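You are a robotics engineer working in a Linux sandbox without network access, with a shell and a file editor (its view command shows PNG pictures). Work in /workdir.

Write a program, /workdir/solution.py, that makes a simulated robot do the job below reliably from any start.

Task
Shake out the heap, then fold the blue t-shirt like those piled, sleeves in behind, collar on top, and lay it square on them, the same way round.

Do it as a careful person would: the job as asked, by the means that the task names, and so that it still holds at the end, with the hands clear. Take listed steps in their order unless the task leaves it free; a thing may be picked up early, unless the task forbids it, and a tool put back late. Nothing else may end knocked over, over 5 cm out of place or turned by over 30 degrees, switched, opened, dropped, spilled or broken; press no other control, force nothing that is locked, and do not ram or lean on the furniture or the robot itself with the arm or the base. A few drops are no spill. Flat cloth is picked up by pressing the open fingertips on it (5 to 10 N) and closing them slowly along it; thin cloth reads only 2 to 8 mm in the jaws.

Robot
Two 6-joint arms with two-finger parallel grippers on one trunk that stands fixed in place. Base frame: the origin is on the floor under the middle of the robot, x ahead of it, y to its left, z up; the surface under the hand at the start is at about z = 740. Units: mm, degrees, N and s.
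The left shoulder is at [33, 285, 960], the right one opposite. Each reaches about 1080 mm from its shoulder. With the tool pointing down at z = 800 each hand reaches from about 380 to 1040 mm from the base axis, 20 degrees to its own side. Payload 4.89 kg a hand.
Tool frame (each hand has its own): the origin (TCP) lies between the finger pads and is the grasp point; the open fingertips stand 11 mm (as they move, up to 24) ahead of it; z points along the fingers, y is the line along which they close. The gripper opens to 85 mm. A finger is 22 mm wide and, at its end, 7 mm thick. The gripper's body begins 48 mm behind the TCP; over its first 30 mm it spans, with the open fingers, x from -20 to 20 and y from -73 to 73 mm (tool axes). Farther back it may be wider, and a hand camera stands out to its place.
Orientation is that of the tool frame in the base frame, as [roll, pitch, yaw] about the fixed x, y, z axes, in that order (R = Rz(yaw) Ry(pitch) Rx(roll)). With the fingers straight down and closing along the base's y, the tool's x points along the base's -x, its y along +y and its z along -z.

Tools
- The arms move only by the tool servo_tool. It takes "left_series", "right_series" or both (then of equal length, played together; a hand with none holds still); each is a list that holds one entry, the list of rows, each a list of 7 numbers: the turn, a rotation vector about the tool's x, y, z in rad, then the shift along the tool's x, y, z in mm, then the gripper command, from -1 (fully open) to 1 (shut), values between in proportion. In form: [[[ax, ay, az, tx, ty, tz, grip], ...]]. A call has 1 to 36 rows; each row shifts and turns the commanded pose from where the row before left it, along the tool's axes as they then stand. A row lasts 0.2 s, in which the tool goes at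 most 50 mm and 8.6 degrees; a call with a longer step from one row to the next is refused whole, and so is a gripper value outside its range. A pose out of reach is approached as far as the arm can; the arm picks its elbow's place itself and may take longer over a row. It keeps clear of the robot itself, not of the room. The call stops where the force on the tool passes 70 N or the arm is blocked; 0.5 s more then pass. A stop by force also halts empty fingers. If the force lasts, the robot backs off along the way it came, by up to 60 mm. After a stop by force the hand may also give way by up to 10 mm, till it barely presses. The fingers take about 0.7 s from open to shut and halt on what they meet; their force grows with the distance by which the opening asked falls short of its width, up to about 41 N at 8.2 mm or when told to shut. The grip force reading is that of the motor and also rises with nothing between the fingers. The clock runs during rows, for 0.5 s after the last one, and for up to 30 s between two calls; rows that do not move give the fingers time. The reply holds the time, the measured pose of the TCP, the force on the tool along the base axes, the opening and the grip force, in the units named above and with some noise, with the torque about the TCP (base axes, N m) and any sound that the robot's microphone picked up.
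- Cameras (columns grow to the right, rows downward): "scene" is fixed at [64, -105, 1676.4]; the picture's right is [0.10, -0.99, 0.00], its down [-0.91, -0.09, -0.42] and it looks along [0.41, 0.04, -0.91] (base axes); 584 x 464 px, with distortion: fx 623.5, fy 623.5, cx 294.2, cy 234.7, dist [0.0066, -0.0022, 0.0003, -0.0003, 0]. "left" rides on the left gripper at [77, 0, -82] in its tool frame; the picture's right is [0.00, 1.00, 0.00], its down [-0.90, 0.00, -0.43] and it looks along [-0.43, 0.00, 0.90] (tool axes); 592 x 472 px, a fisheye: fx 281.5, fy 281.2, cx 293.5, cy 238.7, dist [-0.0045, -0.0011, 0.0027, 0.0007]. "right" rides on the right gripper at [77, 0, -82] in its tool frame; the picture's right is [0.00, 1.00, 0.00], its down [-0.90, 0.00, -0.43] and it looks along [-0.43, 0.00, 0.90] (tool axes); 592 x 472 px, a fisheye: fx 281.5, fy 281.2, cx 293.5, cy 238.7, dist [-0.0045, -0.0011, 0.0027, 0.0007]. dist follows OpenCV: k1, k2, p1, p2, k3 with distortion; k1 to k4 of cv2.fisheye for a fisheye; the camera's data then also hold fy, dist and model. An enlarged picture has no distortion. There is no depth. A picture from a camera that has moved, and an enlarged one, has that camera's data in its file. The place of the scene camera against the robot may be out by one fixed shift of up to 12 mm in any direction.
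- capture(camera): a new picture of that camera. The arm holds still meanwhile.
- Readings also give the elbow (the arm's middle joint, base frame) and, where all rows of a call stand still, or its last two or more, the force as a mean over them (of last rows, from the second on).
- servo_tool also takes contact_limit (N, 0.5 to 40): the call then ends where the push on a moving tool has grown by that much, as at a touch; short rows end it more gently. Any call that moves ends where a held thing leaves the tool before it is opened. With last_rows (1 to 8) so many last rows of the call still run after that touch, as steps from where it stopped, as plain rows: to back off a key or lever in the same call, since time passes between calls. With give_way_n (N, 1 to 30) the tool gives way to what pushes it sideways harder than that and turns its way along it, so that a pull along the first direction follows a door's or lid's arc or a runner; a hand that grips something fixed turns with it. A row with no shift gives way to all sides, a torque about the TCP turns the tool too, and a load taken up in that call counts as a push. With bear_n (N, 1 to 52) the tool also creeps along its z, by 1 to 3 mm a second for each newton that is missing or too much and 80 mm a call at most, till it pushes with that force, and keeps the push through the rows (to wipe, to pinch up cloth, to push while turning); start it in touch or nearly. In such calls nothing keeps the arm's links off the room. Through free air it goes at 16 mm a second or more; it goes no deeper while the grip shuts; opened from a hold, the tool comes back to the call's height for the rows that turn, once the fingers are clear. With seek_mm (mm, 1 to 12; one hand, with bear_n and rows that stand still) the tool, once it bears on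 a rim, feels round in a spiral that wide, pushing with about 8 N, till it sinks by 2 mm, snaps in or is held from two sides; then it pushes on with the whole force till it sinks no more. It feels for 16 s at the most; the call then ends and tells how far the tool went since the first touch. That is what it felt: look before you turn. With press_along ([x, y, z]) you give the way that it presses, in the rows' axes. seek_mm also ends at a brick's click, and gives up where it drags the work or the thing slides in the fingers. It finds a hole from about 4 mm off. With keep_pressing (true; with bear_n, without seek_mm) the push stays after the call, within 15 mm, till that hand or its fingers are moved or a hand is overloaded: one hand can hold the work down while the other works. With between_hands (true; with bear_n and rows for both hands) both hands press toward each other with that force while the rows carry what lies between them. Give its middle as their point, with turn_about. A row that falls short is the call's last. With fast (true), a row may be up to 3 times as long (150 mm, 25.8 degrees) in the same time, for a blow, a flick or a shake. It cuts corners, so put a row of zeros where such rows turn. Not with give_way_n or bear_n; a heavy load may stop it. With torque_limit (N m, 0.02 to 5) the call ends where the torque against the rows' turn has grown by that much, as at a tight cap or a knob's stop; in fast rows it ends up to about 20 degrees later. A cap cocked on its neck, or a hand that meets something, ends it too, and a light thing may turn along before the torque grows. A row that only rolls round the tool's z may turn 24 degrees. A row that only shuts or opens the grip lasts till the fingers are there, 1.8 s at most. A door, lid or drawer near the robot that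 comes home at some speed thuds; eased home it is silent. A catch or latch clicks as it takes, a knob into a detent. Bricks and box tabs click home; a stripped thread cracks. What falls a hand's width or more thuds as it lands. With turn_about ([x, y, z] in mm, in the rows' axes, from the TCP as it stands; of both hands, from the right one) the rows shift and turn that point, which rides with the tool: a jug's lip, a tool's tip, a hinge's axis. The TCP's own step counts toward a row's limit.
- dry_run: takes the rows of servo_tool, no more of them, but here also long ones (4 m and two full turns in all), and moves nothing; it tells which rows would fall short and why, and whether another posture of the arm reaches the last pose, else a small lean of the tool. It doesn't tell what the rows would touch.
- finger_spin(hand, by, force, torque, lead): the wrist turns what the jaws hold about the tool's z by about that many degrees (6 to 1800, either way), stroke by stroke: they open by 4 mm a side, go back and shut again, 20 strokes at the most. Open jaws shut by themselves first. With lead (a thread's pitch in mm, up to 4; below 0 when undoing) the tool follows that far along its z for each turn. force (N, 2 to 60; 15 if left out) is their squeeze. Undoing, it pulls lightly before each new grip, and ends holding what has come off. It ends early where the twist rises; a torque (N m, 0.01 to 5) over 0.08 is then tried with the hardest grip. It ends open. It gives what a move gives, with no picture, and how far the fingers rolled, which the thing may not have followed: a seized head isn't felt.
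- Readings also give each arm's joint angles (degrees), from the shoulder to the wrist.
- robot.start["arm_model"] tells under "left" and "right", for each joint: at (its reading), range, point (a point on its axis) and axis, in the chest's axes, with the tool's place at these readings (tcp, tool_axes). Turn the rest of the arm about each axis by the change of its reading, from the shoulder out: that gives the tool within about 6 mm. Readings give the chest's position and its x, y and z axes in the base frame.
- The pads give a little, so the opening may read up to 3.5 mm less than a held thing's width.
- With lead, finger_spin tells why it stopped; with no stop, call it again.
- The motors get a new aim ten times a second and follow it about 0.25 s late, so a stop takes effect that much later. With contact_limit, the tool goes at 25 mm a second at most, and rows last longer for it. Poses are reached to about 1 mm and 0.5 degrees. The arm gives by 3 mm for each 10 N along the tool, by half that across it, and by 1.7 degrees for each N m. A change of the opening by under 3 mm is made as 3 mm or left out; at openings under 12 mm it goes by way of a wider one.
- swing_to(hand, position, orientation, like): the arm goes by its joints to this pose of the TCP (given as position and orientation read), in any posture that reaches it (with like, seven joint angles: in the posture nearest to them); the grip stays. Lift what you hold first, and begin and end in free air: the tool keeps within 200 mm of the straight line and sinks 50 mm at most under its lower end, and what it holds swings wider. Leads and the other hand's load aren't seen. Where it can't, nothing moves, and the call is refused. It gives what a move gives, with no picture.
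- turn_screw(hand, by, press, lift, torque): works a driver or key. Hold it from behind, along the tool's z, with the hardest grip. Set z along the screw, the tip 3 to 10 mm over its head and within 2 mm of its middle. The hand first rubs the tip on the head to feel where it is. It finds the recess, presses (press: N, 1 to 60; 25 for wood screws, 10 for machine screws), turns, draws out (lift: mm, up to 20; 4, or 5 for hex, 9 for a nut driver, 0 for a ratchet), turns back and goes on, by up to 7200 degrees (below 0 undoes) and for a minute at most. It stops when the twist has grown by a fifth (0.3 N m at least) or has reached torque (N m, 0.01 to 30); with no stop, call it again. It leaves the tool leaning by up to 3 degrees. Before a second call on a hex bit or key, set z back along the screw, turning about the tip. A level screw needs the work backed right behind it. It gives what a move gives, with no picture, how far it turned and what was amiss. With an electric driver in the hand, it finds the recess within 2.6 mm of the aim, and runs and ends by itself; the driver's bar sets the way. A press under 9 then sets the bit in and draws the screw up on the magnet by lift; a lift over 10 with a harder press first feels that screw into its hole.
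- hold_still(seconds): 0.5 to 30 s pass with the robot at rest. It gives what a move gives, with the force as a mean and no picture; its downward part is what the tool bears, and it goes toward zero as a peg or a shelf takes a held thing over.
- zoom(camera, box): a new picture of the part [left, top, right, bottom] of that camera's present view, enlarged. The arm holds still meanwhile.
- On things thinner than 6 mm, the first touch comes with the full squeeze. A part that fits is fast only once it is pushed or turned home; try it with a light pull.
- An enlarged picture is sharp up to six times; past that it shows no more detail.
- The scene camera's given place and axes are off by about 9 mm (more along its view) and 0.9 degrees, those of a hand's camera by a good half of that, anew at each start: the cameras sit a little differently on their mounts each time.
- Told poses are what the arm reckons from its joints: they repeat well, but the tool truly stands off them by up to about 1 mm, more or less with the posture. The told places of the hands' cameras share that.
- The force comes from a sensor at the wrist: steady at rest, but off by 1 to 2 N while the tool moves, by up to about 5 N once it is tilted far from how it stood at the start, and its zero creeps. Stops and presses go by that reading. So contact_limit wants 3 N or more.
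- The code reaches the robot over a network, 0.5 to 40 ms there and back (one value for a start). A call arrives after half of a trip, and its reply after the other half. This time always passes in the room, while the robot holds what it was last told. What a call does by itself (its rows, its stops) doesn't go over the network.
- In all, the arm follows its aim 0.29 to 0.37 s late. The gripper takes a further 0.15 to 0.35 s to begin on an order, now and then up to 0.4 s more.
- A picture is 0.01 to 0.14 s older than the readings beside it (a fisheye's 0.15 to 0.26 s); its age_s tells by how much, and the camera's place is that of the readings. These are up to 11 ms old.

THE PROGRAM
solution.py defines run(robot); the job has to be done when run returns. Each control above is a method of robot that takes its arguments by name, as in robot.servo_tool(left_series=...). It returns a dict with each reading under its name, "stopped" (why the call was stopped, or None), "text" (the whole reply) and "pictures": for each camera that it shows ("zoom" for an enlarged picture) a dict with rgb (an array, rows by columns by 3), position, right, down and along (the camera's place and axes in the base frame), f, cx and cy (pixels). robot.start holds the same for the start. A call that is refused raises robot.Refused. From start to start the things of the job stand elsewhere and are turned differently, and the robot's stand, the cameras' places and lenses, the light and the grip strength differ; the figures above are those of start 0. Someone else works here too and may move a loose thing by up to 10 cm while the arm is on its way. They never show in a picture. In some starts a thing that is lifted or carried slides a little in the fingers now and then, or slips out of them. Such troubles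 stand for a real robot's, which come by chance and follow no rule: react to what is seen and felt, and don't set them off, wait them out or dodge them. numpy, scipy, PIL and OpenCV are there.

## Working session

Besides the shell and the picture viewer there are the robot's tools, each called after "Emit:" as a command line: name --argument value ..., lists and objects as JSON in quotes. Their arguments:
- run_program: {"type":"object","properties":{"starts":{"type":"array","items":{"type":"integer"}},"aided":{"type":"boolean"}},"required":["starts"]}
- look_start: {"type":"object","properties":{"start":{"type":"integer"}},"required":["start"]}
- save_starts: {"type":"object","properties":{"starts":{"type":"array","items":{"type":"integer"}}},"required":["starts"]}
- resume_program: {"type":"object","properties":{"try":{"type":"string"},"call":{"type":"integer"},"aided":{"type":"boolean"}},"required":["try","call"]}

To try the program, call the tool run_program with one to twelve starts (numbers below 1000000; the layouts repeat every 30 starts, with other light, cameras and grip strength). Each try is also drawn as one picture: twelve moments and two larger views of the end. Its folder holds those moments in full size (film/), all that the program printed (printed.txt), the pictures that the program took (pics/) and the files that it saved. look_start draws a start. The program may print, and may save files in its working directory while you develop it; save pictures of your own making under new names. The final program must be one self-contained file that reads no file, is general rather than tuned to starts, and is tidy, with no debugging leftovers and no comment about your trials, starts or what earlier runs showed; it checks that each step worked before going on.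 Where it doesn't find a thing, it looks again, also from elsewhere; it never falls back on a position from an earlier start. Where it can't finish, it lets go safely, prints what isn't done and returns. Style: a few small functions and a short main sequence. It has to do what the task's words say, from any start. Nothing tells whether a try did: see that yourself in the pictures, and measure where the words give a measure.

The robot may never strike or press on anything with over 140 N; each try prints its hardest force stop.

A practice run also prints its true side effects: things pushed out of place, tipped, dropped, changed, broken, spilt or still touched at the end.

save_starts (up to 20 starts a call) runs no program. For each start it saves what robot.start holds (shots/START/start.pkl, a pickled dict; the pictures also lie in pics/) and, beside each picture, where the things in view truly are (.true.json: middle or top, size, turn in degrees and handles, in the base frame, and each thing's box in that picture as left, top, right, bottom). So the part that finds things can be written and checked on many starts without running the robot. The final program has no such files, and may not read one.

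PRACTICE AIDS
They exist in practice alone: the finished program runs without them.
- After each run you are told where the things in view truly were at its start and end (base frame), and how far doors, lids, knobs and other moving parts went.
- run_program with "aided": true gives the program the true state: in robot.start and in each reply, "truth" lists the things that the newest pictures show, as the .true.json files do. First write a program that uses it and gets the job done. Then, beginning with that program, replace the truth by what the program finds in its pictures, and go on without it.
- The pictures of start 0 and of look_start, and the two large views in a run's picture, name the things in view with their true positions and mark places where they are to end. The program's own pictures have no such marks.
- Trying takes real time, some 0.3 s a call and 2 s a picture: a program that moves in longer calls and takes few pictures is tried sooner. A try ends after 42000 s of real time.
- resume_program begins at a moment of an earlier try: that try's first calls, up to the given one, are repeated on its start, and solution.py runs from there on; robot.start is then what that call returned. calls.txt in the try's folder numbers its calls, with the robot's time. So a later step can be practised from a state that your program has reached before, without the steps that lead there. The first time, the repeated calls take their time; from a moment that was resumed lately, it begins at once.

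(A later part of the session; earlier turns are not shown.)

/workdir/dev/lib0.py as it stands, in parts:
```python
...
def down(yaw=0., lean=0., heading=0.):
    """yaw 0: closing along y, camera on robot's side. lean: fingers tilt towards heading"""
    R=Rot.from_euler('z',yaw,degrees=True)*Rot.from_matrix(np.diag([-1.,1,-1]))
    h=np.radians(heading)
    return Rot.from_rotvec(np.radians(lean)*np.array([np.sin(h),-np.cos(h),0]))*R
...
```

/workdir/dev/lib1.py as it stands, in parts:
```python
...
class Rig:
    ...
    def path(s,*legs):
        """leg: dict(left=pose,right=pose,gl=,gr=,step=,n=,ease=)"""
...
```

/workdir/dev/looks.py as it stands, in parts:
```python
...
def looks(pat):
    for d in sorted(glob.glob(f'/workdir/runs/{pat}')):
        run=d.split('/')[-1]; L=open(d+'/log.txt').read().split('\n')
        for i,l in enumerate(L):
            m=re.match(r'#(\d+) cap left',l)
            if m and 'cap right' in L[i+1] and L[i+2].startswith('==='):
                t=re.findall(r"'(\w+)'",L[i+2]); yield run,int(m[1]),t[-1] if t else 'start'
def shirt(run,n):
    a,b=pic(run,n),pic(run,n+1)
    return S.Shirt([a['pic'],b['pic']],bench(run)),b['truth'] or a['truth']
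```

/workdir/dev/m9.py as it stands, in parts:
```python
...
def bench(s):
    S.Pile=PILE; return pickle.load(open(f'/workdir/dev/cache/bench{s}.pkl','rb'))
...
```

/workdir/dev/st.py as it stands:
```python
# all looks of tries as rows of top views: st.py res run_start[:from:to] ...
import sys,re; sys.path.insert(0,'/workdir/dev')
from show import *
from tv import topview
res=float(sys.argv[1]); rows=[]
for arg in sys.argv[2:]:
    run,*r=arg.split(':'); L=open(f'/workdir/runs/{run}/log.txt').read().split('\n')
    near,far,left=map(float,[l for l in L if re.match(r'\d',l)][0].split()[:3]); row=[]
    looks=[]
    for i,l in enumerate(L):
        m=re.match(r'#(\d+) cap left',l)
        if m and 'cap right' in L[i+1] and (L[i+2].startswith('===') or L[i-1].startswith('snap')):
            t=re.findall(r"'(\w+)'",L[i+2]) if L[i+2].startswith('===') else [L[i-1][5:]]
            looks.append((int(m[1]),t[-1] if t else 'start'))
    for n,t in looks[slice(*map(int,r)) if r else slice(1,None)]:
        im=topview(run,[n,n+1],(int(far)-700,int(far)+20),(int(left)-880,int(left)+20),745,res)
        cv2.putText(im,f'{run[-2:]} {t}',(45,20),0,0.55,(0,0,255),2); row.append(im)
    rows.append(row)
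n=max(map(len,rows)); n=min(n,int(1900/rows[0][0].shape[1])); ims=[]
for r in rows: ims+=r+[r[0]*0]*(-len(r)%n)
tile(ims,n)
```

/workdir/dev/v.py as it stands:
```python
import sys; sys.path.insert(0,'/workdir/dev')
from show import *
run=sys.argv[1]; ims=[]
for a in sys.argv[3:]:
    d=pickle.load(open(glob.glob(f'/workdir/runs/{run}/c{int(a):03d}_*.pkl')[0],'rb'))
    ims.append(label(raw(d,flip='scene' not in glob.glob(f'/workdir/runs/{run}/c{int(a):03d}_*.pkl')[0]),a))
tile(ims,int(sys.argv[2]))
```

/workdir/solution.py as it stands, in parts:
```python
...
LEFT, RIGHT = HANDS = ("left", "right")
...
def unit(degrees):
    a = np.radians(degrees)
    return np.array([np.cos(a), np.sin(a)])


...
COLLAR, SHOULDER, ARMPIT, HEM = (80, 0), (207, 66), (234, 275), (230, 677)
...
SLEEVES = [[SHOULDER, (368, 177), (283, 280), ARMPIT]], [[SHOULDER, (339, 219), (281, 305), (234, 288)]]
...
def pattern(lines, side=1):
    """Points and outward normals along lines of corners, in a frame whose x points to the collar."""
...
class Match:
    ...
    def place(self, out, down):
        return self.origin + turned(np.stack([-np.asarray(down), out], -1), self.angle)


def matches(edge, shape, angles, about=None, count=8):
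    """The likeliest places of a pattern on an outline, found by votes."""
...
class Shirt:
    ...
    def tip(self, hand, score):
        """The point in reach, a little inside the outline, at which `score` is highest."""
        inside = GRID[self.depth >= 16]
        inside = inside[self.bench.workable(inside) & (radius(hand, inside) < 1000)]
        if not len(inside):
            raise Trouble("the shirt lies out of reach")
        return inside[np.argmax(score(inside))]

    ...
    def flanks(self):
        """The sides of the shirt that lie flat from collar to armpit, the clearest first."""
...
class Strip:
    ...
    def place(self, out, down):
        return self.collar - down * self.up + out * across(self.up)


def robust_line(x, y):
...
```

```bash
cd /workdir; python dev/st.py 2.4 018_start49:3:8 018_start49:8:13 018_start42:3:8 018_start39:3:8 && cp out/m.png out/m1.png; python dev/st.py 2.4 018_start56:3:10 018_start33:3:12 018_start34:3:11; sed -n '/#44 cap right/,$p' runs/018_start34/log.txt | grep -v -e '^#[0-9]* rows' -e '^press' -e '^stretch' -e 'cap left' -e 'cap scene' | cut -c1-200
```

```text
#44 cap right [[973, 21, 742], [538, 31, 767], [706, 526, 741], [1012, 517, 741]] [750.0, 678.0, 742.0] 0.84
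=== look ['heap', 'tip', 'ends', 'side'] extent 753.3 124.07 area 292560
flank -1 score 0.86 share 1.0 [739.6 698. ] 92.62 corner 1.0 True letters 0.0
flank 1 score 0.71 share 0.88 [755.4 704.4] 93.94 corner 1.0 True letters 0.0
side {'left': array([884.1, 647.6]), 'right': array([890.7,  42.8])} 0
#54 cap right [[601, 5, 747], [880, 25, 742], [979, 557, 742], [726, 541, 753]] [625.0, 674.0, 742.0] 0.74
=== look ['heap', 'tip', 'ends', 'side', 'side'] extent 751.53 117.93 area 259556
flank -1 score 0.97 share 1.0 [624.6 690.5] 93.72 corner 1.0 True letters 0.0
flank 1 score 0.46 share 0.47 [903.5 621.6] 56.61 corner 0.0 False letters 0.0
side {'left': array([769.8, 645.8]), 'right': array([800.2,  42.8])} 0
#63 cap right [[861, 35, 742], [597, 38, 747], [721, 561, 750], [969, 540, 741]] [650.0, 693.0, 742.0] 0.75
=== look ['heap', 'tip', 'ends', 'side', 'side', 'side'] extent 752.54 120.86 area 259200
flank -1 score 0.94 share 0.98 [635.4 708.4] 91.96 corner 1.0 True letters 0.0
flank 1 score 0.52 share 0.56 [942.9 585.5] 45.75 corner 0.0 False letters 4.0
side {'left': array([779.2, 657.3]), 'right': array([794.5,  51. ])} 0
#72 cap right [[585, 46, 747], [858, 51, 742], [971, 555, 743], [720, 572, 752]] [627.0, 698.0, 742.0] 0.74
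=== look ['heap', 'tip', 'ends', 'side', 'side', 'side', 'side'] extent 750.43 116.43 area 256348
flank -1 score 0.91 share 1.0 [629.2 718.6] 92.51 corner 1.0 True letters 36.0
flank 1 score 0.5 share 0.49 [923.9 620.4] 50.23 corner 0.0 False letters 36.0
tip [872.  64.] -61.5
#80 cap right [[662, 299, 743], [557, 36, 742], [791, 401, 741], [709, 660, 741]] [807.0, 587.0, 742.0] 0.37
=== look ['heap', 'tip', 'ends', 'side', 'side', 'side', 'side', 'tip'] extent 717.65 61.72 area 122272
flank 1 score 0.45 share 0.74 [907.3 678.6] 75.53 corner 0.5 False letters 968.0
flank -1 score -0.62 share 0.49 [871.5 508.4] 1.15 corner 0.0 False letters 0.0
ends {'left': array([872., 646.]), 'right': array([554.,  52.])}
#92 cap right [[617, 298, 745], [935, 17, 742], [647, 411, 741], [868, 760, 748]] [913.0, 669.0, 742.0] 0.55
=== look ['heap', 'tip', 'ends', 'side', 'side', 'side', 'side', 'tip', 'ends'] extent 769.06 97.77 area 194092
flank 1 score 0.58 share 0.74 [1093.4  704.9] 56.96 corner 0.54 False letters 0.0
flank -1 score 0.14 share 0.16 [880.  799.5] 57.92 corner 0.5 False letters 0.0
ends {'left': array([846., 722.]), 'right': array([950.,  22.])}
snap timeout
#104 cap right [[656, 310, 749], [924, 1, 742], [479, 288, 731], [1022, 738, 747]] [659.0, 619.0, 742.0] 0.66
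finished ['heap', 'tip', 'ends', 'side', 'side', 'side', 'side', 'tip', 'ends', 'ends'] 7346.86
```

View /workdir/out/m1.png

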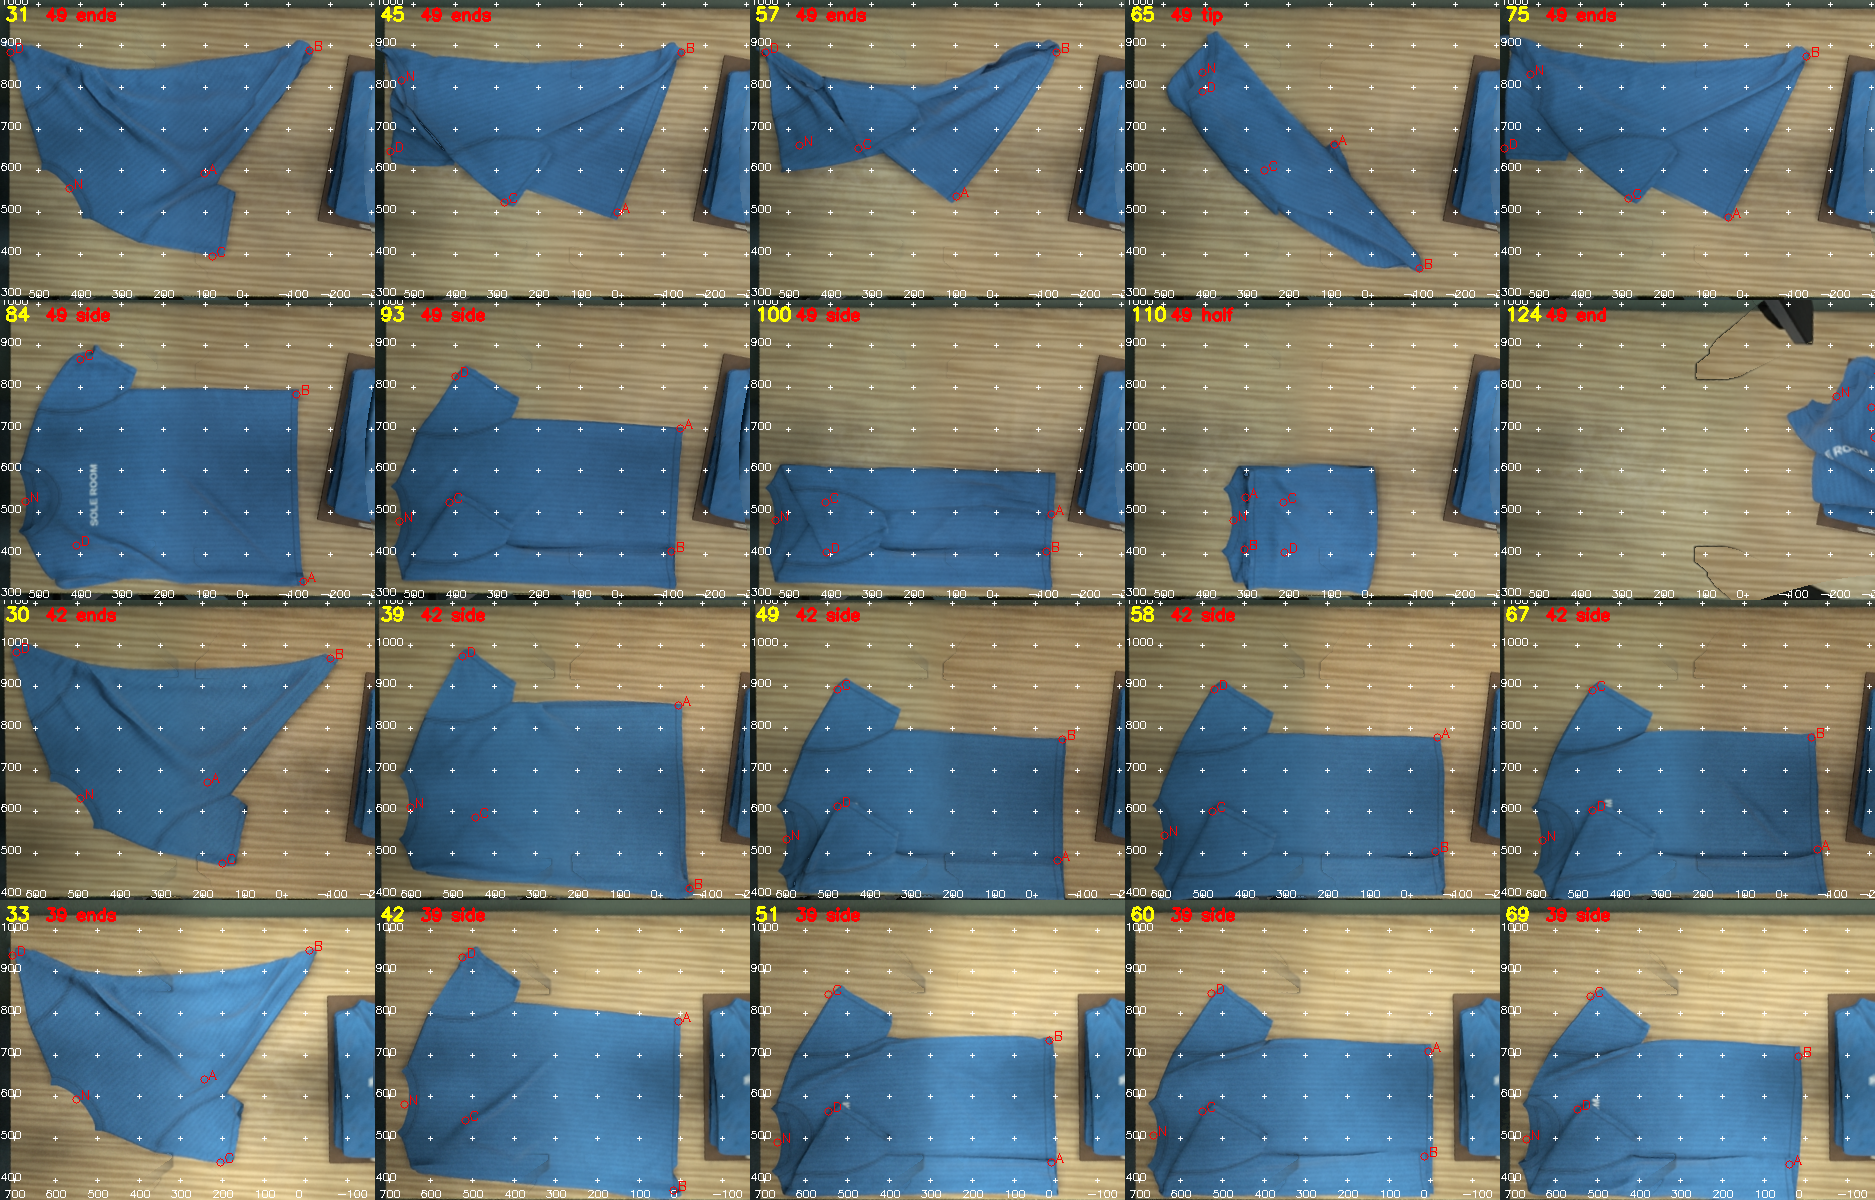

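View /workdir/out/m.png

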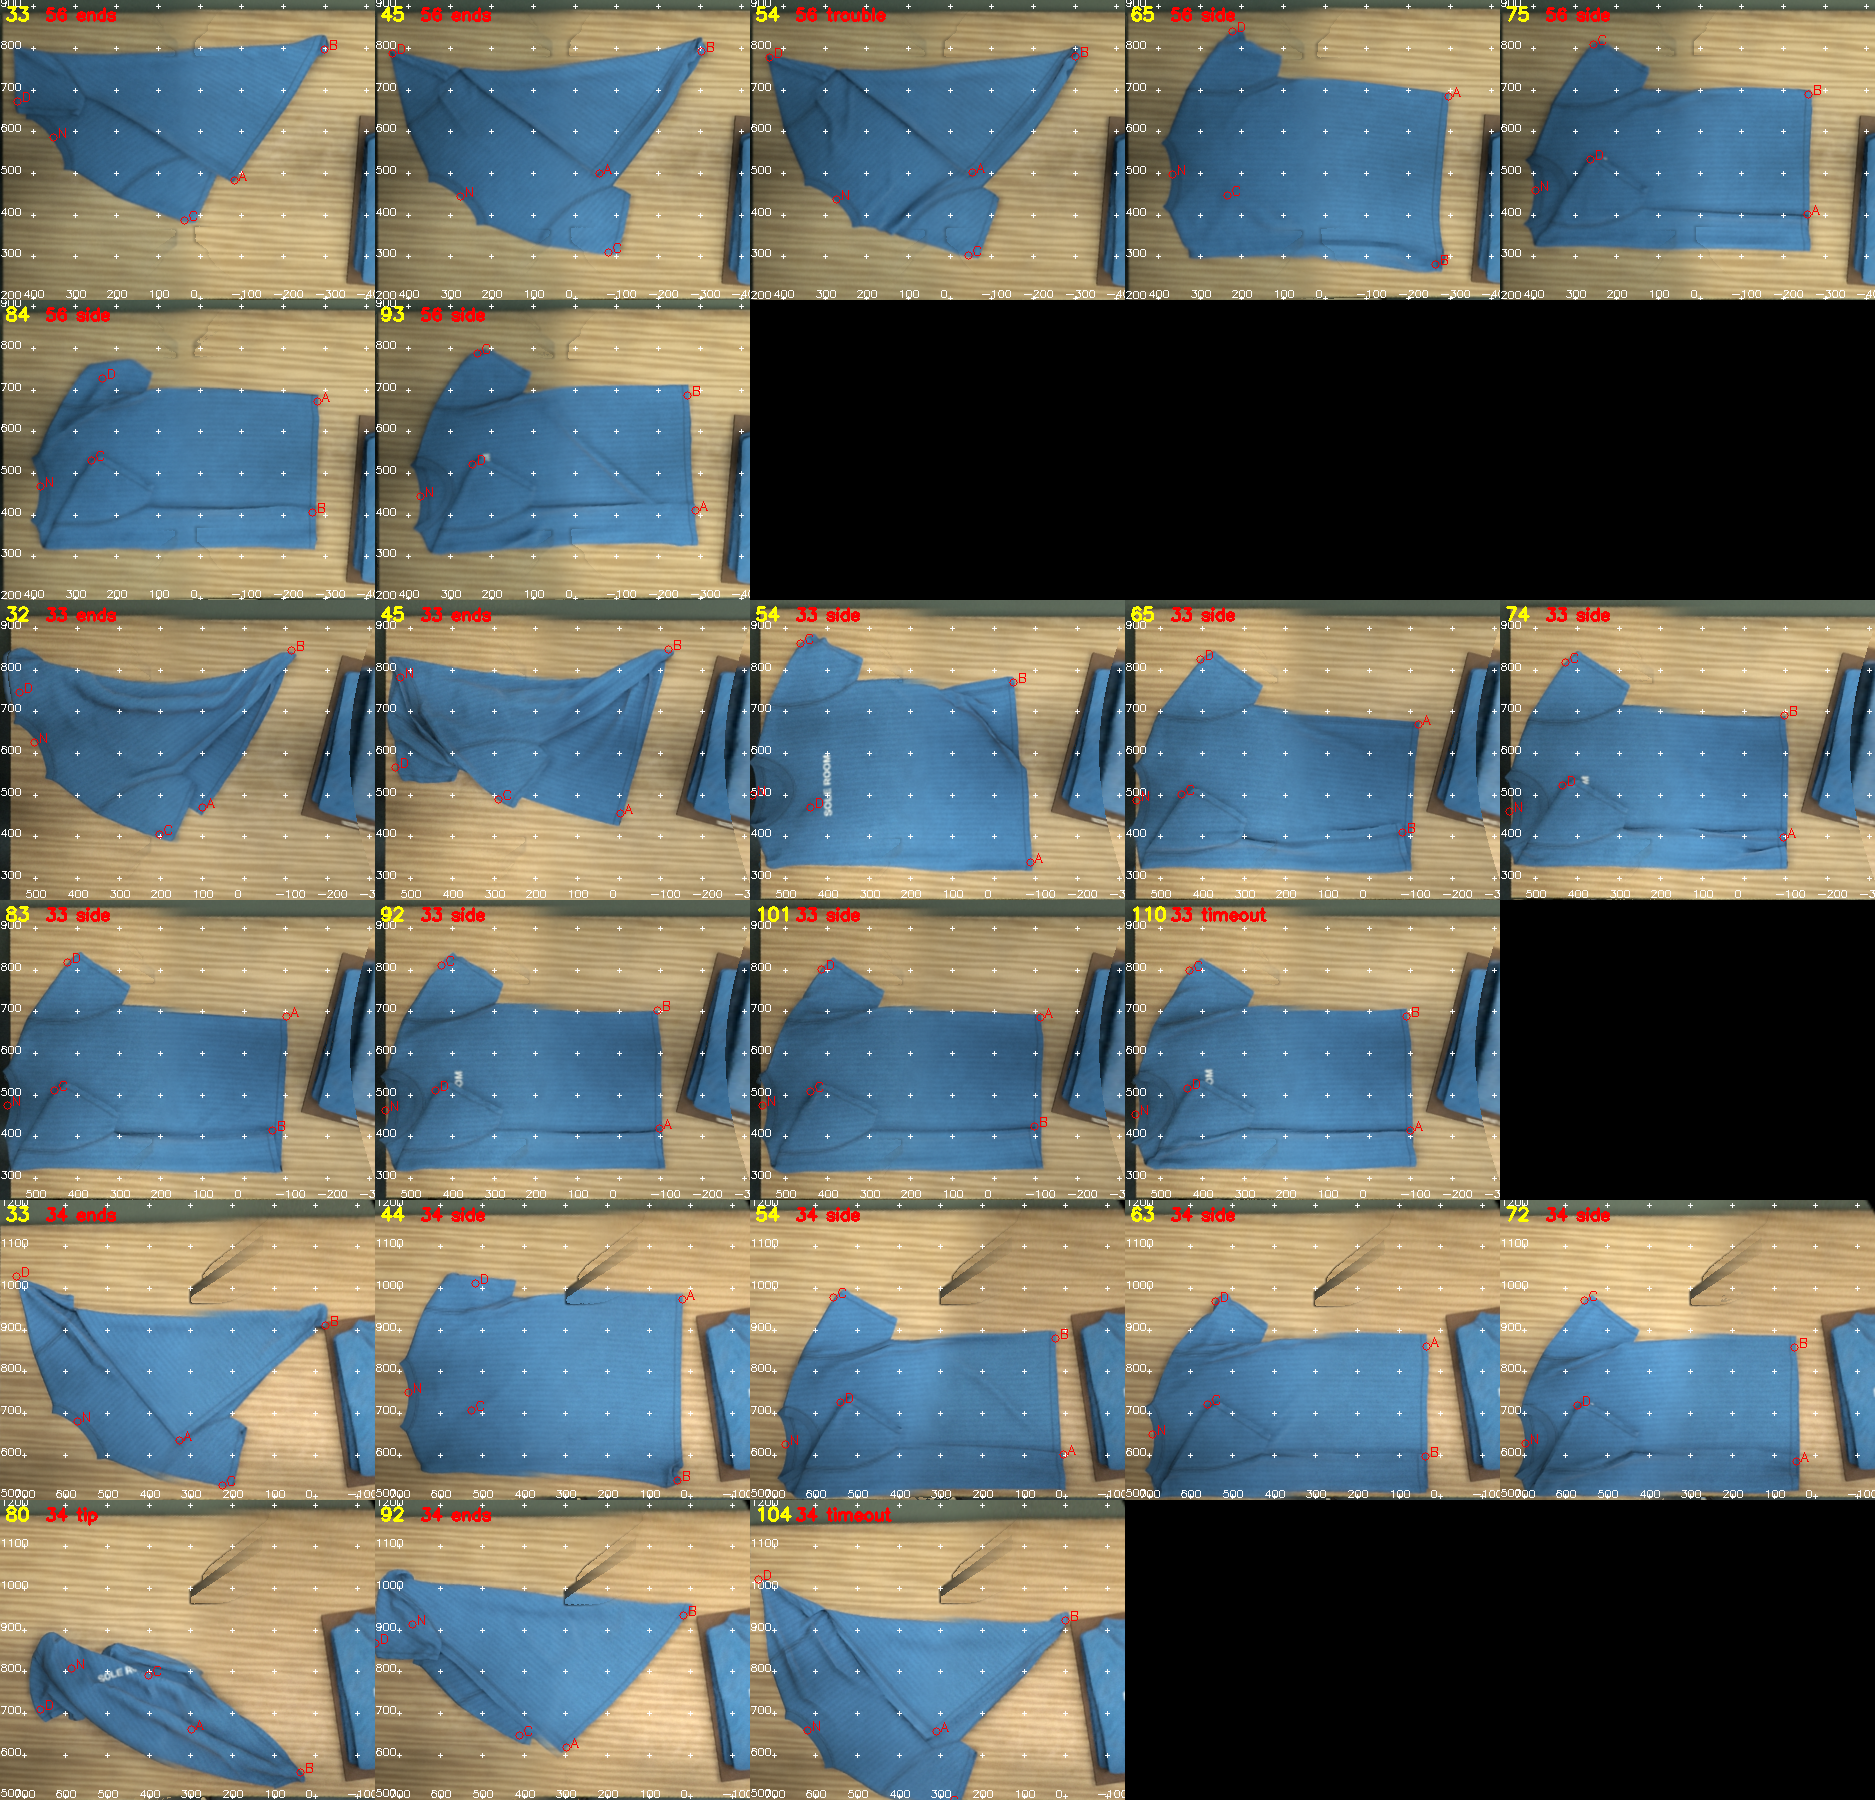

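```bash
cd /workdir; sed -n '/#110 cap right/,$p' runs/018_start49/log.txt | cut -c1-200; python dev/v.py 018_start49 3 110 117 119 120 121 125 2>&1 | tail -1; ls runs/018_start49/c1[12]*
```

```text
#110 cap right [[535, 302, 747], [412, 306, 746], [524, 211, 745], [403, 210, 749]] [480.0, 331.0, 742.0] 0.28
=== look ['heap', 'tip', 'ends', 'ends', 'ends', 'tip', 'ends', 'side', 'near side', 'far side', 'half'] extent 431.04 128.78 area 103996
strip [467.6 355. ] 89.09 len 366.48 w [293.  305.9] bulge 5.2 skew 1.01 letters 0
#111 rows 5 t=237.2 (+2.0) real 6 |r [ 631 -354 1144] F[-0.1  0.  -0.5] w84.7 
#112 cap right [[535, 302, 747], [412, 306, 746], [524, 211, 745], [403, 210, 749]] [480.0, 331.0, 742.0] 0.28
pile [ 645.5 -359.1] -9.76 350.6 278.18 pins {'left': array([591.2, 297. ]), 'right': array([342.2, 301. ])} hem 56.96 bite 76.0
#113 rows 12 t=240.4 (+3.2) real 23 |l [591 297 784] F[ 0.6 -0.9  0.4] w76.2 |r [340 301 786] F[-0.5  0.   0.2] w75.8 
#114 rows 3 t=241.7 (+1.3) real 52 |l [591 296 761] F[-1.2 -1.3  7.1] w77.3 |r [343 301 760] F[-1.9 -1.   7.6] w77.0 
press left 734.2 6.7 right 734.2 7.4
#115 rows 14 t=245.9 (+4.2) real 248 |l [592 261 771] F[-2.2  4.8 17.6] w6.3 |r [342 265 771] F[-0.4  3.4 11.1] w7.0 
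#116 rows 17 t=250.0 (+4.1) real 198 |l [ 496 -202 1120] F[ 0.4 -0.3 -0.6] w4.8 |r [ 453 -455 1121] F[-0.6  0.6 -0.5] w6.3 
snap over pile
#117 cap scene
#118 rows 13 t=253.3 (+3.3) real 163 |l [ 762 -244  829] F[-1.4 -0.7  0.3] w5.2 |r [ 723 -500  831] F[-2.4  1.4  3.7] w6.7 
snap landed
#119 cap scene
#120 cap left
#121 cap right [[743, -292, 820], [729, -423, 829], [657, -316, 802], [644, -388, 792]] [722.0, -365.0, 838.0] 0.23
sweep 81.0 -4
#122 rows 16 t=258.4 (+5.1) real 156 |l [ 616  361 1103] F[ 0.  -0.7 -0.4] w84.7 |r [ 632 -360 1142] F[-0.4 -0.5 -0.2] w84.7 
snap end
#123 cap left
#124 cap right [[833, -317, 808], [769, -422, 798], [681, -306, 798], [751, -299, 802]] [779.0, -215.0, 769.0] 0.29
#125 cap scene
#126 rows 5 t=260.2 (+1.8) real 5 |r [ 637 -360 1144] F[-0.8 -0.2  0. ] w84.7 
snap turned
#127 cap right [[833, -317, 808], [769, -422, 798], [681, -306, 798], [751, -299, 802]] [779.0, -215.0, 769.0] 0.29
#128 rows 10 t=262.9 (+2.7) real 7 |r [ 636 -359 1144] F[-0.6 -0.1  0.1] w84.7 
snap turned
#129 cap right [[833, -317, 808], [769, -422, 798], [681, -306, 798], [751, -299, 802]] [779.0, -215.0, 769.0] 0.29
finished ['heap', 'tip', 'ends', 'ends', 'ends', 'tip', 'ends', 'side', 'near side', 'far side', 'half', 'pile'] 8432.61
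runs/018_start49/c110_right.pkl
runs/018_start49/c112_right.pkl
runs/018_start49/c117_scene.pkl
runs/018_start49/c119_scene.pkl
runs/018_start49/c120_left.pkl
runs/018_start49/c121_right.pkl
runs/018_start49/c123_left.pkl
runs/018_start49/c124_right.pkl
runs/018_start49/c125_scene.pkl
runs/018_start49/c127_right.pkl
runs/018_start49/c129_right.pkl
```

View /workdir/out/m.png

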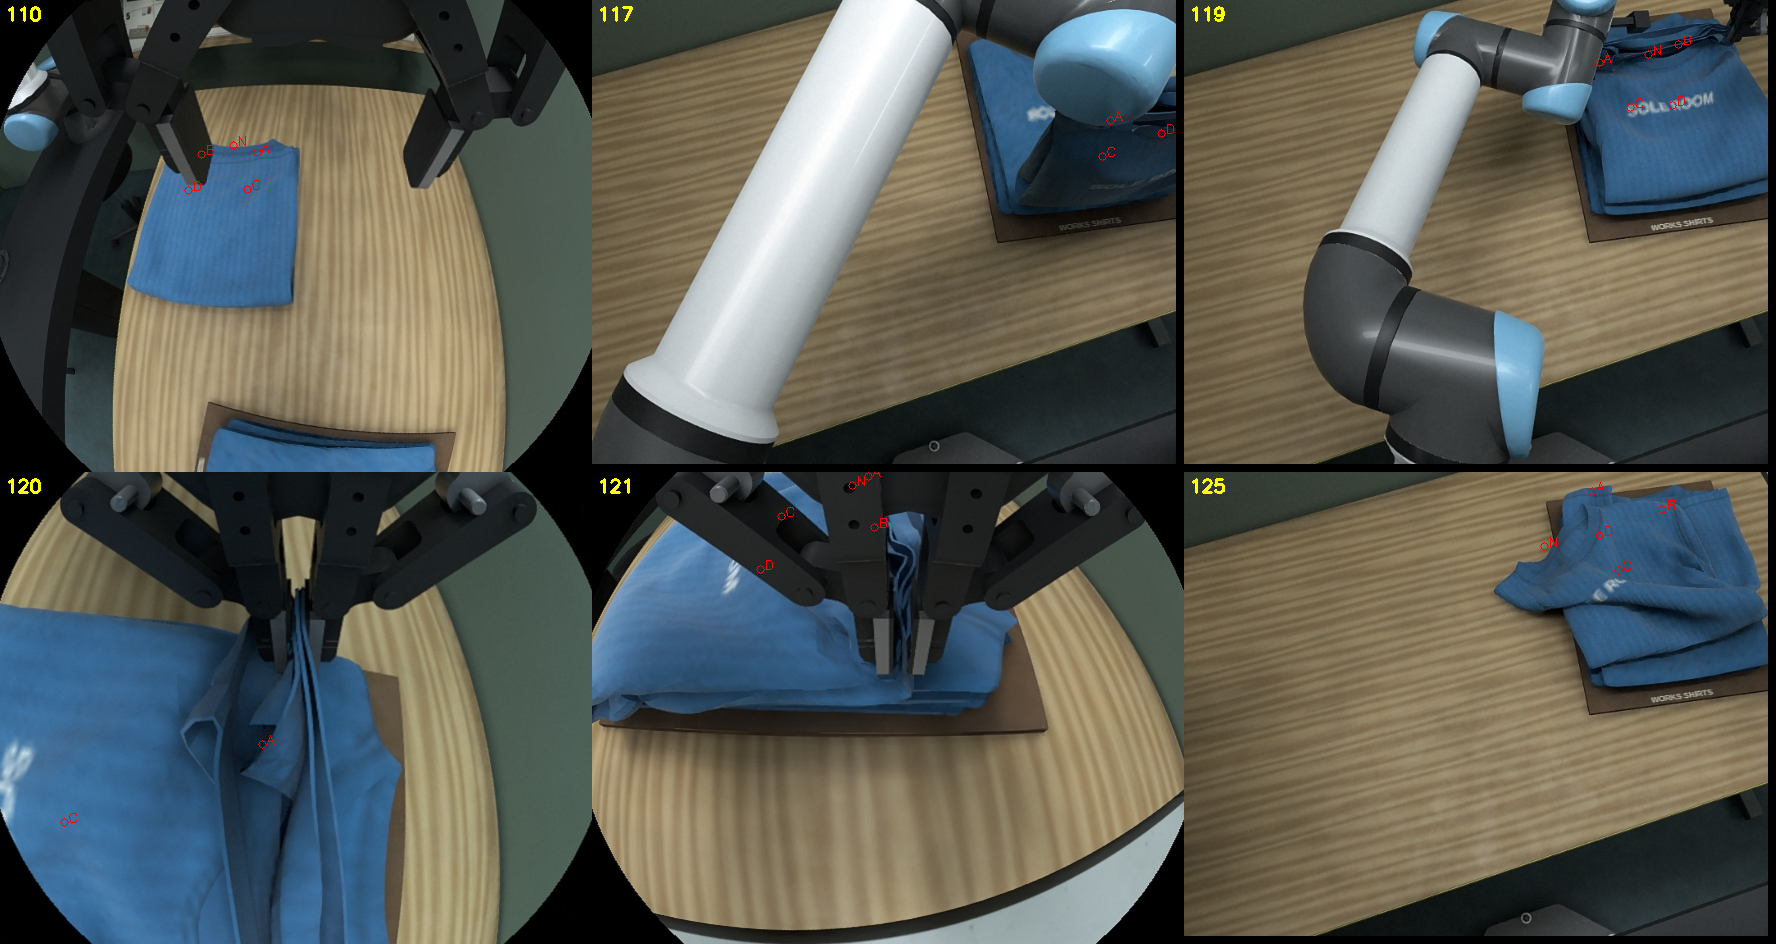

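```bash
cd /workdir; sed -n '/#45 cap right/,/#56 /p' runs/018_start56/log.txt | cut -c1-230; awk '/^#4[6-9]$/,/^#50/' runs/018_start56/texts.txt | head -70 | cut -c1-200; cat > /tmp/cr.py <<'E'
import sys,os,re; sys.path[:0]=['/workdir','/workdir/dev']; os.chdir('/tmp/w')
import solution as S, numpy as np, looks as L
S.note=lambda *a:0
for pat in ('018*',):
  for run,n,last in L.looks(pat):
    if last!='side': continue
    sh,tr=L.shirt(run,n); f=sh.flanks()[0]
    if f.side!=-1 or f.score<.68: continue
    p,nr=sh.edge; down,out=(p-f.match.origin)@-f.up,(p-f.match.origin)@-f.out
    on=(nr@f.out<-.8)&(down>70)&(down<640)&(out>60)
    e=np.polyval(S.robust_line(down[on],out[on]),[50,650]) if on.sum()>5 else None
    P=sh.points; d,o=(P-f.match.origin)@-f.up,(P-f.match.origin)@-f.out
    prof=[o[abs(d-s)<4].max() for s in (60,150,250,350,450,550,640)]
    far=[-o[abs(d-s)<4].min() for s in (350,450,550,640)]
    print(run,n,'on',on.sum(),np.round(e) if e is not None else None,np.round(prof),'far',np.round(far),'ang',round(f.match.angle,1),round(f.corner.angle,1),'near',L.bench(run).near,'minx',P[:,0].min(),'let',f.lettering)
E
python /tmp/cr.py
```

```text
#45 cap right [[500, -59, 758], [792, -303, 757], [311, -80, 741], [787, 438, 741]] [445.0, 274.0, 742.0] 0.66
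=== look ['heap', 'tip', 'ends', 'ends'] extent 760.04 90.6 area 232904
flank 1 score 0.92 share 1.0 [427.7 288.8] 136.56 corner 0.62 False letters 0.0
flank -1 score 0.32 share 0.37 [ 333.4 -165.1] 200.61 corner 0.0 False letters 0.0
side {'left': array([363.4, 129.3]), 'right': array([ 800., -296.])} 54
#46 rows 7 t=96.7 (+3.4) real 40 |l [363 128 781] F[0.4 0.3 0. ] w50.3 |r [ 797 -294  781] F[-0.1 -0.3 -0.2] w50.3 
#47 rows 3 t=99.5 (+2.8) real 100 |l [364 129 763] F[0.6 0.4 7.7] w50.0 |r [ 798 -294  762] F[-0.2 -0.6  2.2] w50.3 
press left 736.7 7.7 right 738.0 2.4
#48 rows 3 t=100.8 (+1.3) real 51 |l [364 129 762] F[-0.1  1.1 11.4] w50.7 |r [ 798 -294  762] F[ 0.9 -1.2  5. ] w50.7 
press left 736.6 11.4 right 736.3 5.2
#49 rows 10 t=103.8 (+3.0) real 133 |l [375 141 767] F[-0.3  0.5  2.7] w4.8 |r [ 786 -304  766] F[-1.2 -0.6  3.4] w6.8 stopped in row 10 (left hand): the force on the tool passed its limit at 70 N (the readings are from after the 
TROUBLE stopped in row 10 (left hand): the force on the tool passed its limit at 70 N (the readings are from after the stop); the commanded pose is now the measured one
snap trouble
#50 cap scene
#51 rows 3 t=106.7 (+2.9) real 102 |l [374 141 914] F[ 0.4 -0.4 -0.1] w39.4 |r [ 786 -306  914] F[-0.2 -0.2  0.7] w39.4 
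#52 rows 4 t=108.2 (+1.5) real 4 |l [ 574  250 1103] F[0.1 0.2 0.2] w85.3 |r [ 573 -190 1103] F[ 0.1 -0.5  0.3] w85.3 
#53 cap left
#54 cap right [[501, -55, 760], [780, -302, 754], [304, -45, 745], [778, 433, 742]] [437.0, 273.0, 742.0] 0.65
=== look ['heap', 'tip', 'ends', 'ends', 'trouble'] extent 756.32 91.67 area 227276
flank 1 score 0.81 share 0.86 [421.7 288. ] 136.84 corner 0.62 False letters 0.0
flank -1 score 0.48 share 0.6 [479.2 372.4] 97.51 corner 0.58 False letters 0.0
side {'left': array([369.2, 117.9]), 'right': array([ 786., -296.])} 54
#55 rows 7 t=110.8 (+2.6) real 20 |l [369 117 780] F[0.1 0.2 0.6] w50.0 |r [ 784 -295  780] F[ 0.1 -0.3  0.3] w50.3 
#56 rows 3 t=112.1 (+1.3) real 35 |l [370 117 763] F[-0.6  0.7  7.2] w50.7 |r [ 786 -296  761] F[-0.3 -0.3  0.5] w50.3 
#46
time: 96.7
left_position: [363.2, 128.0, 781.2]
left_orientation: [-179.8, 0.3, 135.7]
left_force: [0.4, 0.3, 0.0]
left_torque: [-0.05, 0.04, 0.01]
left_grip_width: 50.3
left_grasp_force: 0.0
left_joint angles: [25.2, 15.6, 0.0, 136.5, 152.3, 89.7, -19.1]
left_elbow: [161.0, 365.0, 1369.0]
right_position: [797.1, -294.1, 780.7]
right_orientation: [-179.9, -6.8, -44.2]
right_force: [-0.1, -0.3, -0.2]
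right_torque: [0.05, -0.01, 0.03]
right_grip_width: 50.3
right_grasp_force: 0.1
right_joint angles: [0.9, 46.6, 0.0, 81.0, 132.5, 94.8, -135.1]
right_elbow: [369.0, -408.1, 1252.1]
left joints allow a turn about the tool's z of: [150.0, -190.0]
right joints allow a turn about the tool's z of: [310.0, -40.0]
chest position: [-0.1, 0.1, 960.0]
chest axes: [[1.0, 0.0, 0.0], [0.0, 1.0, 0.0], [0.0, 0.0, 1.0]]
#47
time: 99.5
left_position: [363.6, 129.1, 762.7]
left_orientation: [179.9, 0.0, 135.7]
left_force: [0.6, 0.4, 7.7]
left_mean force: [0.29, 0.45, 7.65]
left_torque: [0.02, 0.0, 0.01]
left_grip_width: 50.0
left_grasp_force: 0.8
left_joint angles: [25.2, 18.8, 0.0, 136.9, 155.8, 90.1, -19.1]
left_elbow: [181.0, 354.9, 1362.1]
right_position: [798.2, -294.3, 762.1]
right_orientation: [-179.9, -6.8, -44.2]
right_force: [-0.2, -0.6, 2.2]
right_mean force: [-0.01, -0.47, 0.93]
right_torque: [0.12, -0.04, 0.02]
right_grip_width: 50.3
right_grasp_force: 0.3
right_joint angles: [0.9, 48.3, 0.0, 81.2, 134.3, 94.7, -135.2]
right_elbow: [377.0, -407.8, 1242.9]
left joints allow a turn about the tool's z of: [150.0, -190.0]
right joints allow a turn about the tool's z of: [310.0, -40.0]
chest position: [-0.2, 0.1, 960.0]
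chest axes: [[1.0, 0.0, 0.0001], [0.0, 1.0, 0.0], [-0.0001, 0.0, 1.0]]
#48
time: 100.8
left_position: [363.7, 129.2, 762.5]
left_orientation: [179.9, 0.1, 135.7]
left_force: [-0.1, 1.1, 11.4]
left_mean force: [0.22, 0.57, 11.29]
left_torque: [-0.01, -0.01, 0.01]
left_grip_width: 50.7
left_grasp_force: 1.9
left_joint angles: [25.2, 18.9, 0.0, 136.9, 155.9, 90.0, -19.2]
left_elbow: [181.0, 354.9, 1362.1]
right_position: [798.0, -294.1, 761.7]
right_orientation: [-179.7, -6.8, -44.2]
right_force: [0.9, -1.2, 5.0]
right_mean force: [0.17, -0.45, 5.39]
right_torque: [0.19, -0.06, -0.01]
right_grip_width: 50.7
right_grasp_force: 1.2
right_joint angles: [0.9, 48.3, 0.0, 81.3, 134.6, 94.6, -135.2]
right_elbow: [377.0, -407.8, 1242.9]
left joints allow a turn about the tool's z of: [150.0, -190.0]
right joints allow a turn about the tool's z of: [310.0, -40.0]
chest position: [-0.3, 0.1, 960.0]
chest axes: [[1.0, 0.0, 0.0002], [0.0, 1.0, 0.0], [-0.0002, 0.0, 1.0]]
018_start33 53 on 144 [189. 250.] [199. 198. 207. 218. 233. 238. 247.] far [235. 214. 211. 219.] ang 94.1 97.5 near 242.0 minx 318.0 let 2556.0
018_start33 64 on 143 [162. 136.] [165. 157. 151. 146. 143. 140. 133.] far [235. 228. 230. 230.] ang 85.8 85.3 near 242.0 minx 314.0 let 0.0
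018_start33 73 on 143 [148. 146.] [147. 147. 145. 147. 147. 145. 143.] far [239. 223. 221. 221.] ang 88.8 91.4 near 242.0 minx 322.0 let 352.0
018_start33 82 on 142 [157. 152.] [163. 154. 153. 154. 155. 152. 149.] far [238. 225. 222. 219.] ang 88.3 87.6 near 242.0 minx 316.0 let 0.0
018_start33 91 on 142 [159. 152.] [165. 156. 155. 156. 156. 153. 152.] far [239. 226. 223. 226.] ang 89.3 93.1 near 242.0 minx 318.0 let 712.0
018_start33 100 on 143 [157. 151.] [159. 155. 153. 151. 154. 152. 150.] far [239. 228. 224. 220.] ang 90.1 89.5 near 242.0 minx 314.0 let 0.0
018_start34 43 on 135 [182. 231.] [185. 187. 199. 202. 211. 225. 243.] far [230. 238. 228. 219.] ang 92.6 88.6 near 488.0 minx 524.0 let 0.0
018_start34 53 on 130 [132. 142.] [131. 133. 137. 130. 134. 141. 147.] far [229. 237. 232. 232.] ang 93.7 93.1 near 488.0 minx 498.0 let 0.0
018_start34 62 on 123 [139. 144.] [136. 139. 146. 136. 137. 142. 147.] far [233. 236. 240. 235.] ang 92.0 90.0 near 488.0 minx 498.0 let 0.0
018_start34 71 on 108 [130. 146.] [130. 132. 136. 133. 137. 144. 143.] far [232. 235. 235. 231.] ang 92.5 91.9 near 488.0 minx 502.0 let 36.0
018_start39 41 on 122 [176. 217.] [175. 183. 188. 195. 201. 214. 218.] far [237. 228. 220. 215.] ang 88.5 87.5 near 338.0 minx 354.0 let 0.0
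018_start39 50 on 102 [135. 150.] [135. 138. 140. 141. 143. 147. 154.] far [231. 232. 230. 223.] ang 92.1 90.0 near 338.0 minx 362.0 let 264.0
018_start39 59 on 50 [148. 139.] [144. 144. 143. 143. 140. 142. 144.] far [233. 232. 224. 220.] ang 89.8 90.2 near 338.0 minx 360.0 let 0.0
018_start39 68 on 83 [141. 153.] [144. 142. 144. 142. 148. 150. 148.] far [234. 234. 228. 224.] ang 88.8 89.3 near 338.0 minx 340.0 let 384.0
018_start42 38 on 129 [168. 247.] [166. 182. 194. 205. 219. 236. 248.] far [234. 231. 227. 217.] ang 92.6 88.9 near 380.0 minx 396.0 let 0.0
018_start42 48 on 78 [134. 182.] [141. 143. 146. 159. 165. 170. 180.] far [238. 227. 215. 206.] ang 92.7 87.7 near 380.0 minx 386.0 let 20.0
018_start42 57 on 83 [149. 165.] [156. 149. 154. 153. 158. 161. 161.] far [235. 228. 224. 219.] ang 91.7 91.3 near 380.0 minx 388.0 let 0.0
018_start42 66 on 63 [148. 172.] [148. 150. 152. 156. 162. 167. 175.] far [237. 228. 218. 211.] ang 93.6 91.6 near 380.0 minx 392.0 let 376.0
018_start42 94 on 95 [203. 198.] [177. 197. 210. 219. 202. 197. 196.] far [235. 228. 223. 217.] ang 85.9 84.2 near 380.0 minx 392.0 let 2780.0
018_start42 104 on 48 [145. 170.] [151. 147. 150. 152. 159. 163. 169.] far [234. 228. 224. 218.] ang 92.5 90.9 near 380.0 minx 388.0 let 0.0
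018_start49 83 on 132 [196. 263.] [197. 224. 214. 228. 240. 251. 262.] far [236. 228. 219. 209.] ang 94.4 89.6 near 284.0 minx 318.0 let 2624.0
018_start49 92 on 143 [150. 170.] [152. 152. 156. 160. 162. 165. 169.] far [234. 230. 223. 217.] ang 90.1 85.6 near 284.0 minx 318.0 let 0.0
018_start56 64 on 142 [184. 220.] [175. 193. 193. 195. 205. 221. 231.] far [235. 229. 217. 205.] ang 90.0 83.9 near 194.0 minx 264.0 let 0.0
018_start56 74 on 142 [134. 159.] [134. 136. 143. 147. 150. 152. 159.] far [233. 234. 234. 230.] ang 91.5 87.6 near 194.0 minx 316.0 let 72.0
018_start56 83 on 143 [145. 154.] [145. 145. 148. 150. 149. 151. 158.] far [236. 231. 223. 217.] ang 91.4 88.0 near 194.0 minx 318.0 let 0.0
018_start56 92 on 142 [139. 154.] [142. 142. 141. 145. 147. 153. 166.] far [234. 233. 227. 220.] ang 94.5 91.9 near 194.0 minx 306.0 let 348.0
```

```bash
cd /workdir; cat > /tmp/fs.py <<'E'
import sys,os,re; sys.path[:0]=['/workdir','/workdir/dev']; os.chdir('/tmp/w')
import solution as S, numpy as np, looks as L
from solution import *
S.note=lambda *a:0
for pat in ('01[5678]*',):
  for run,n,last in L.looks(pat):
    if last in('start','heap','half'): continue
    try: sh,tr=L.shirt(run,n)
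    except Exception: continue
    for f in sh.flanks():
        err=np.linalg.norm(f.match.place(0,20)-tr['neck'][:2])
        if f.score>.56 and (f.score<.8 or err>45): print(run,n,last,f.side,round(f.score,2),'err',round(err))
    if run.startswith('018') and last=='ends':
        shapes = [pattern([[(150, 36)] + sleeve[0]]) for sleeve in SLEEVES]
        fits = [m for shape in shapes for m in matches(sh.edge, shape, range(30, 85, 6), count=4)]
        sleeve = min(fits, key=lambda m: m.misfit, default=None)
        points, normals = sh.edge
        notch = (np.linalg.norm(points - sleeve.place(265, 290), axis=1) < 50) & (normals @ unit(sleeve.angle) < -0.7)
        due, top = sleeve.place(*HEM), sleeve.place(205, 80)
        corner = sh.tip(RIGHT, lambda p: p @ unit(sleeve.angle + 150) - 1e4 * (np.linalg.norm(p - due, axis=1) > 240))
        print('     FREE',run,n,round(sleeve.share,2),round(sleeve.angle),notch.sum(),round(np.linalg.norm(corner - sleeve.place(355, 195))),corner,top.round(),tr['own_corners'][0],tr['own_corners'][2])
E
python /tmp/fs.py
```

```text
016_start31 32 ends -1 0.62 err 83
016_start31 54 ends -1 0.59 err 107
016_start31 98 ends 1 0.57 err 171
016_start33 83 ends -1 0.66 err 422
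016_start33 83 ends 1 0.62 err 282
016_start34 94 ends -1 0.57 err 171
016_start39 32 ends -1 0.68 err 88
016_start39 43 flank 1 0.66 err 148
016_start42 29 ends -1 0.74 err 88
016_start42 39 flank -1 0.79 err 13
016_start42 50 flank -1 0.57 err 669
016_start42 57 sides 1 0.58 err 652
016_start44 97 ends 1 0.69 err 56
016_start45 33 trouble -1 0.77 err 12
016_start45 39 trouble -1 0.78 err 12
016_start49 30 ends -1 0.67 err 106
016_start49 40 flank 1 0.61 err 150
016_start52 58 trouble -1 0.6 err 289
016_start52 58 trouble 1 0.59 err 287
016_start56 44 flank -1 0.63 err 153
016_start56 51 sides 1 0.57 err 672
017_start33 33 ends -1 0.6 err 82
017_start39 42 side -1 0.62 err 18
017_start39 52 side -1 0.58 err 165
017_start39 62 side -1 0.68 err 18
017_start39 71 side -1 0.59 err 155
017_start39 81 side -1 0.62 err 19
017_start42 53 ends -1 0.6 err 4
017_start42 73 ends -1 0.57 err 593
017_start49 40 side -1 0.64 err 15
017_start49 50 side -1 0.57 err 151
017_start54 32 ends -1 0.79 err 6
017_start54 53 side 1 0.75 err 37
017_start54 53 side -1 0.62 err 141
017_start54 63 side 1 0.69 err 38
017_start54 63 side -1 0.59 err 148
017_start54 73 side 1 0.78 err 32
017_start54 73 side -1 0.65 err 140
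017_start54 83 side 1 0.71 err 41
017_start56 61 side -1 0.76 err 10
017_start56 71 side -1 0.61 err 149
017_start56 78 side -1 0.6 err 669
     FREE 018_start33 31 0.54 71 0 330 [408. 180.] [716. 546.] [470.0, 100.0, 742.0] [406.0, 203.0, 752.0]
     FREE 018_start33 44 0.86 49 16 554 [446.  12.] [730. 547.] [455.0, -3.0, 742.0] [490.0, 289.0, 750.0]
018_start33 53 side -1 0.71 err 24
018_start33 73 side -1 0.8 err 20
018_start33 73 side 1 0.56 err 284
018_start33 91 side 1 0.56 err 277
     FREE 018_start34 32 0.57 74 0 420 [540. 214.] [873. 673.] [634.0, 328.0, 746.0] [527.0, 223.0, 747.0]
018_start34 43 side 1 0.71 err 9
018_start34 91 ends 1 0.58 err 171
     FREE 018_start34 91 0.62 50 0 478 [628. 312.] [1019.  736.] [617.0, 298.0, 745.0] [647.0, 411.0, 741.0]
018_start39 32 ends 1 0.76 err 3
     FREE 018_start39 32 0.7 63 0 471 [458. 190.] [806. 665.] [642.0, 243.0, 741.0] [442.0, 205.0, 748.0]
018_start39 41 side 1 0.58 err 656
     FREE 018_start39 87 0.8 60 0 469 [560. 212.] [892. 682.] [565.0, 194.0, 748.0] [578.0, 377.0, 743.0]
     FREE 018_start42 29 0.57 74 0 492 [496. 134.] [915. 630.] [671.0, 187.0, 742.0] [475.0, 151.0, 749.0]
     FREE 018_start42 85 0.68 62 0 478 [476. 140.] [854. 609.] [1000.0, -28.0, 750.0] [986.0, 641.0, 754.0]
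018_start49 30 ends 1 0.74 err 12
     FREE 018_start49 30 0.6 72 0 444 [412.  68.] [787. 530.] [594.0, 101.0, 742.0] [395.0, 83.0, 748.0]
     FREE 018_start49 44 0.75 55 2 522 [504.  22.] [797. 540.] [499.0, 10.0, 742.0] [524.0, 282.0, 745.0]
     FREE 018_start49 56 0.88 64 0 387 [546. 110.] [780. 531.] [538.0, 97.0, 742.0] [654.0, 332.0, 771.0]
     FREE 018_start49 74 0.85 53 6 523 [502.  52.] [812. 562.] [487.0, 43.0, 742.0] [533.0, 283.0, 747.0]
018_start49 83 side 1 0.74 err 13
018_start49 99 side -1 0.59 err 142
018_start49 99 side 1 0.57 err 665
     FREE 018_start56 32 0.54 42 0 514 [398.  24.] [833. 437.] [484.0, -82.0, 756.0] [386.0, 38.0, 744.0]
     FREE 018_start56 44 0.7 64 0 484 [346. -96.] [655. 408.] [500.0, -59.0, 758.0] [311.0, -80.0, 741.0]
018_start56 64 side 1 0.71 err 8
```

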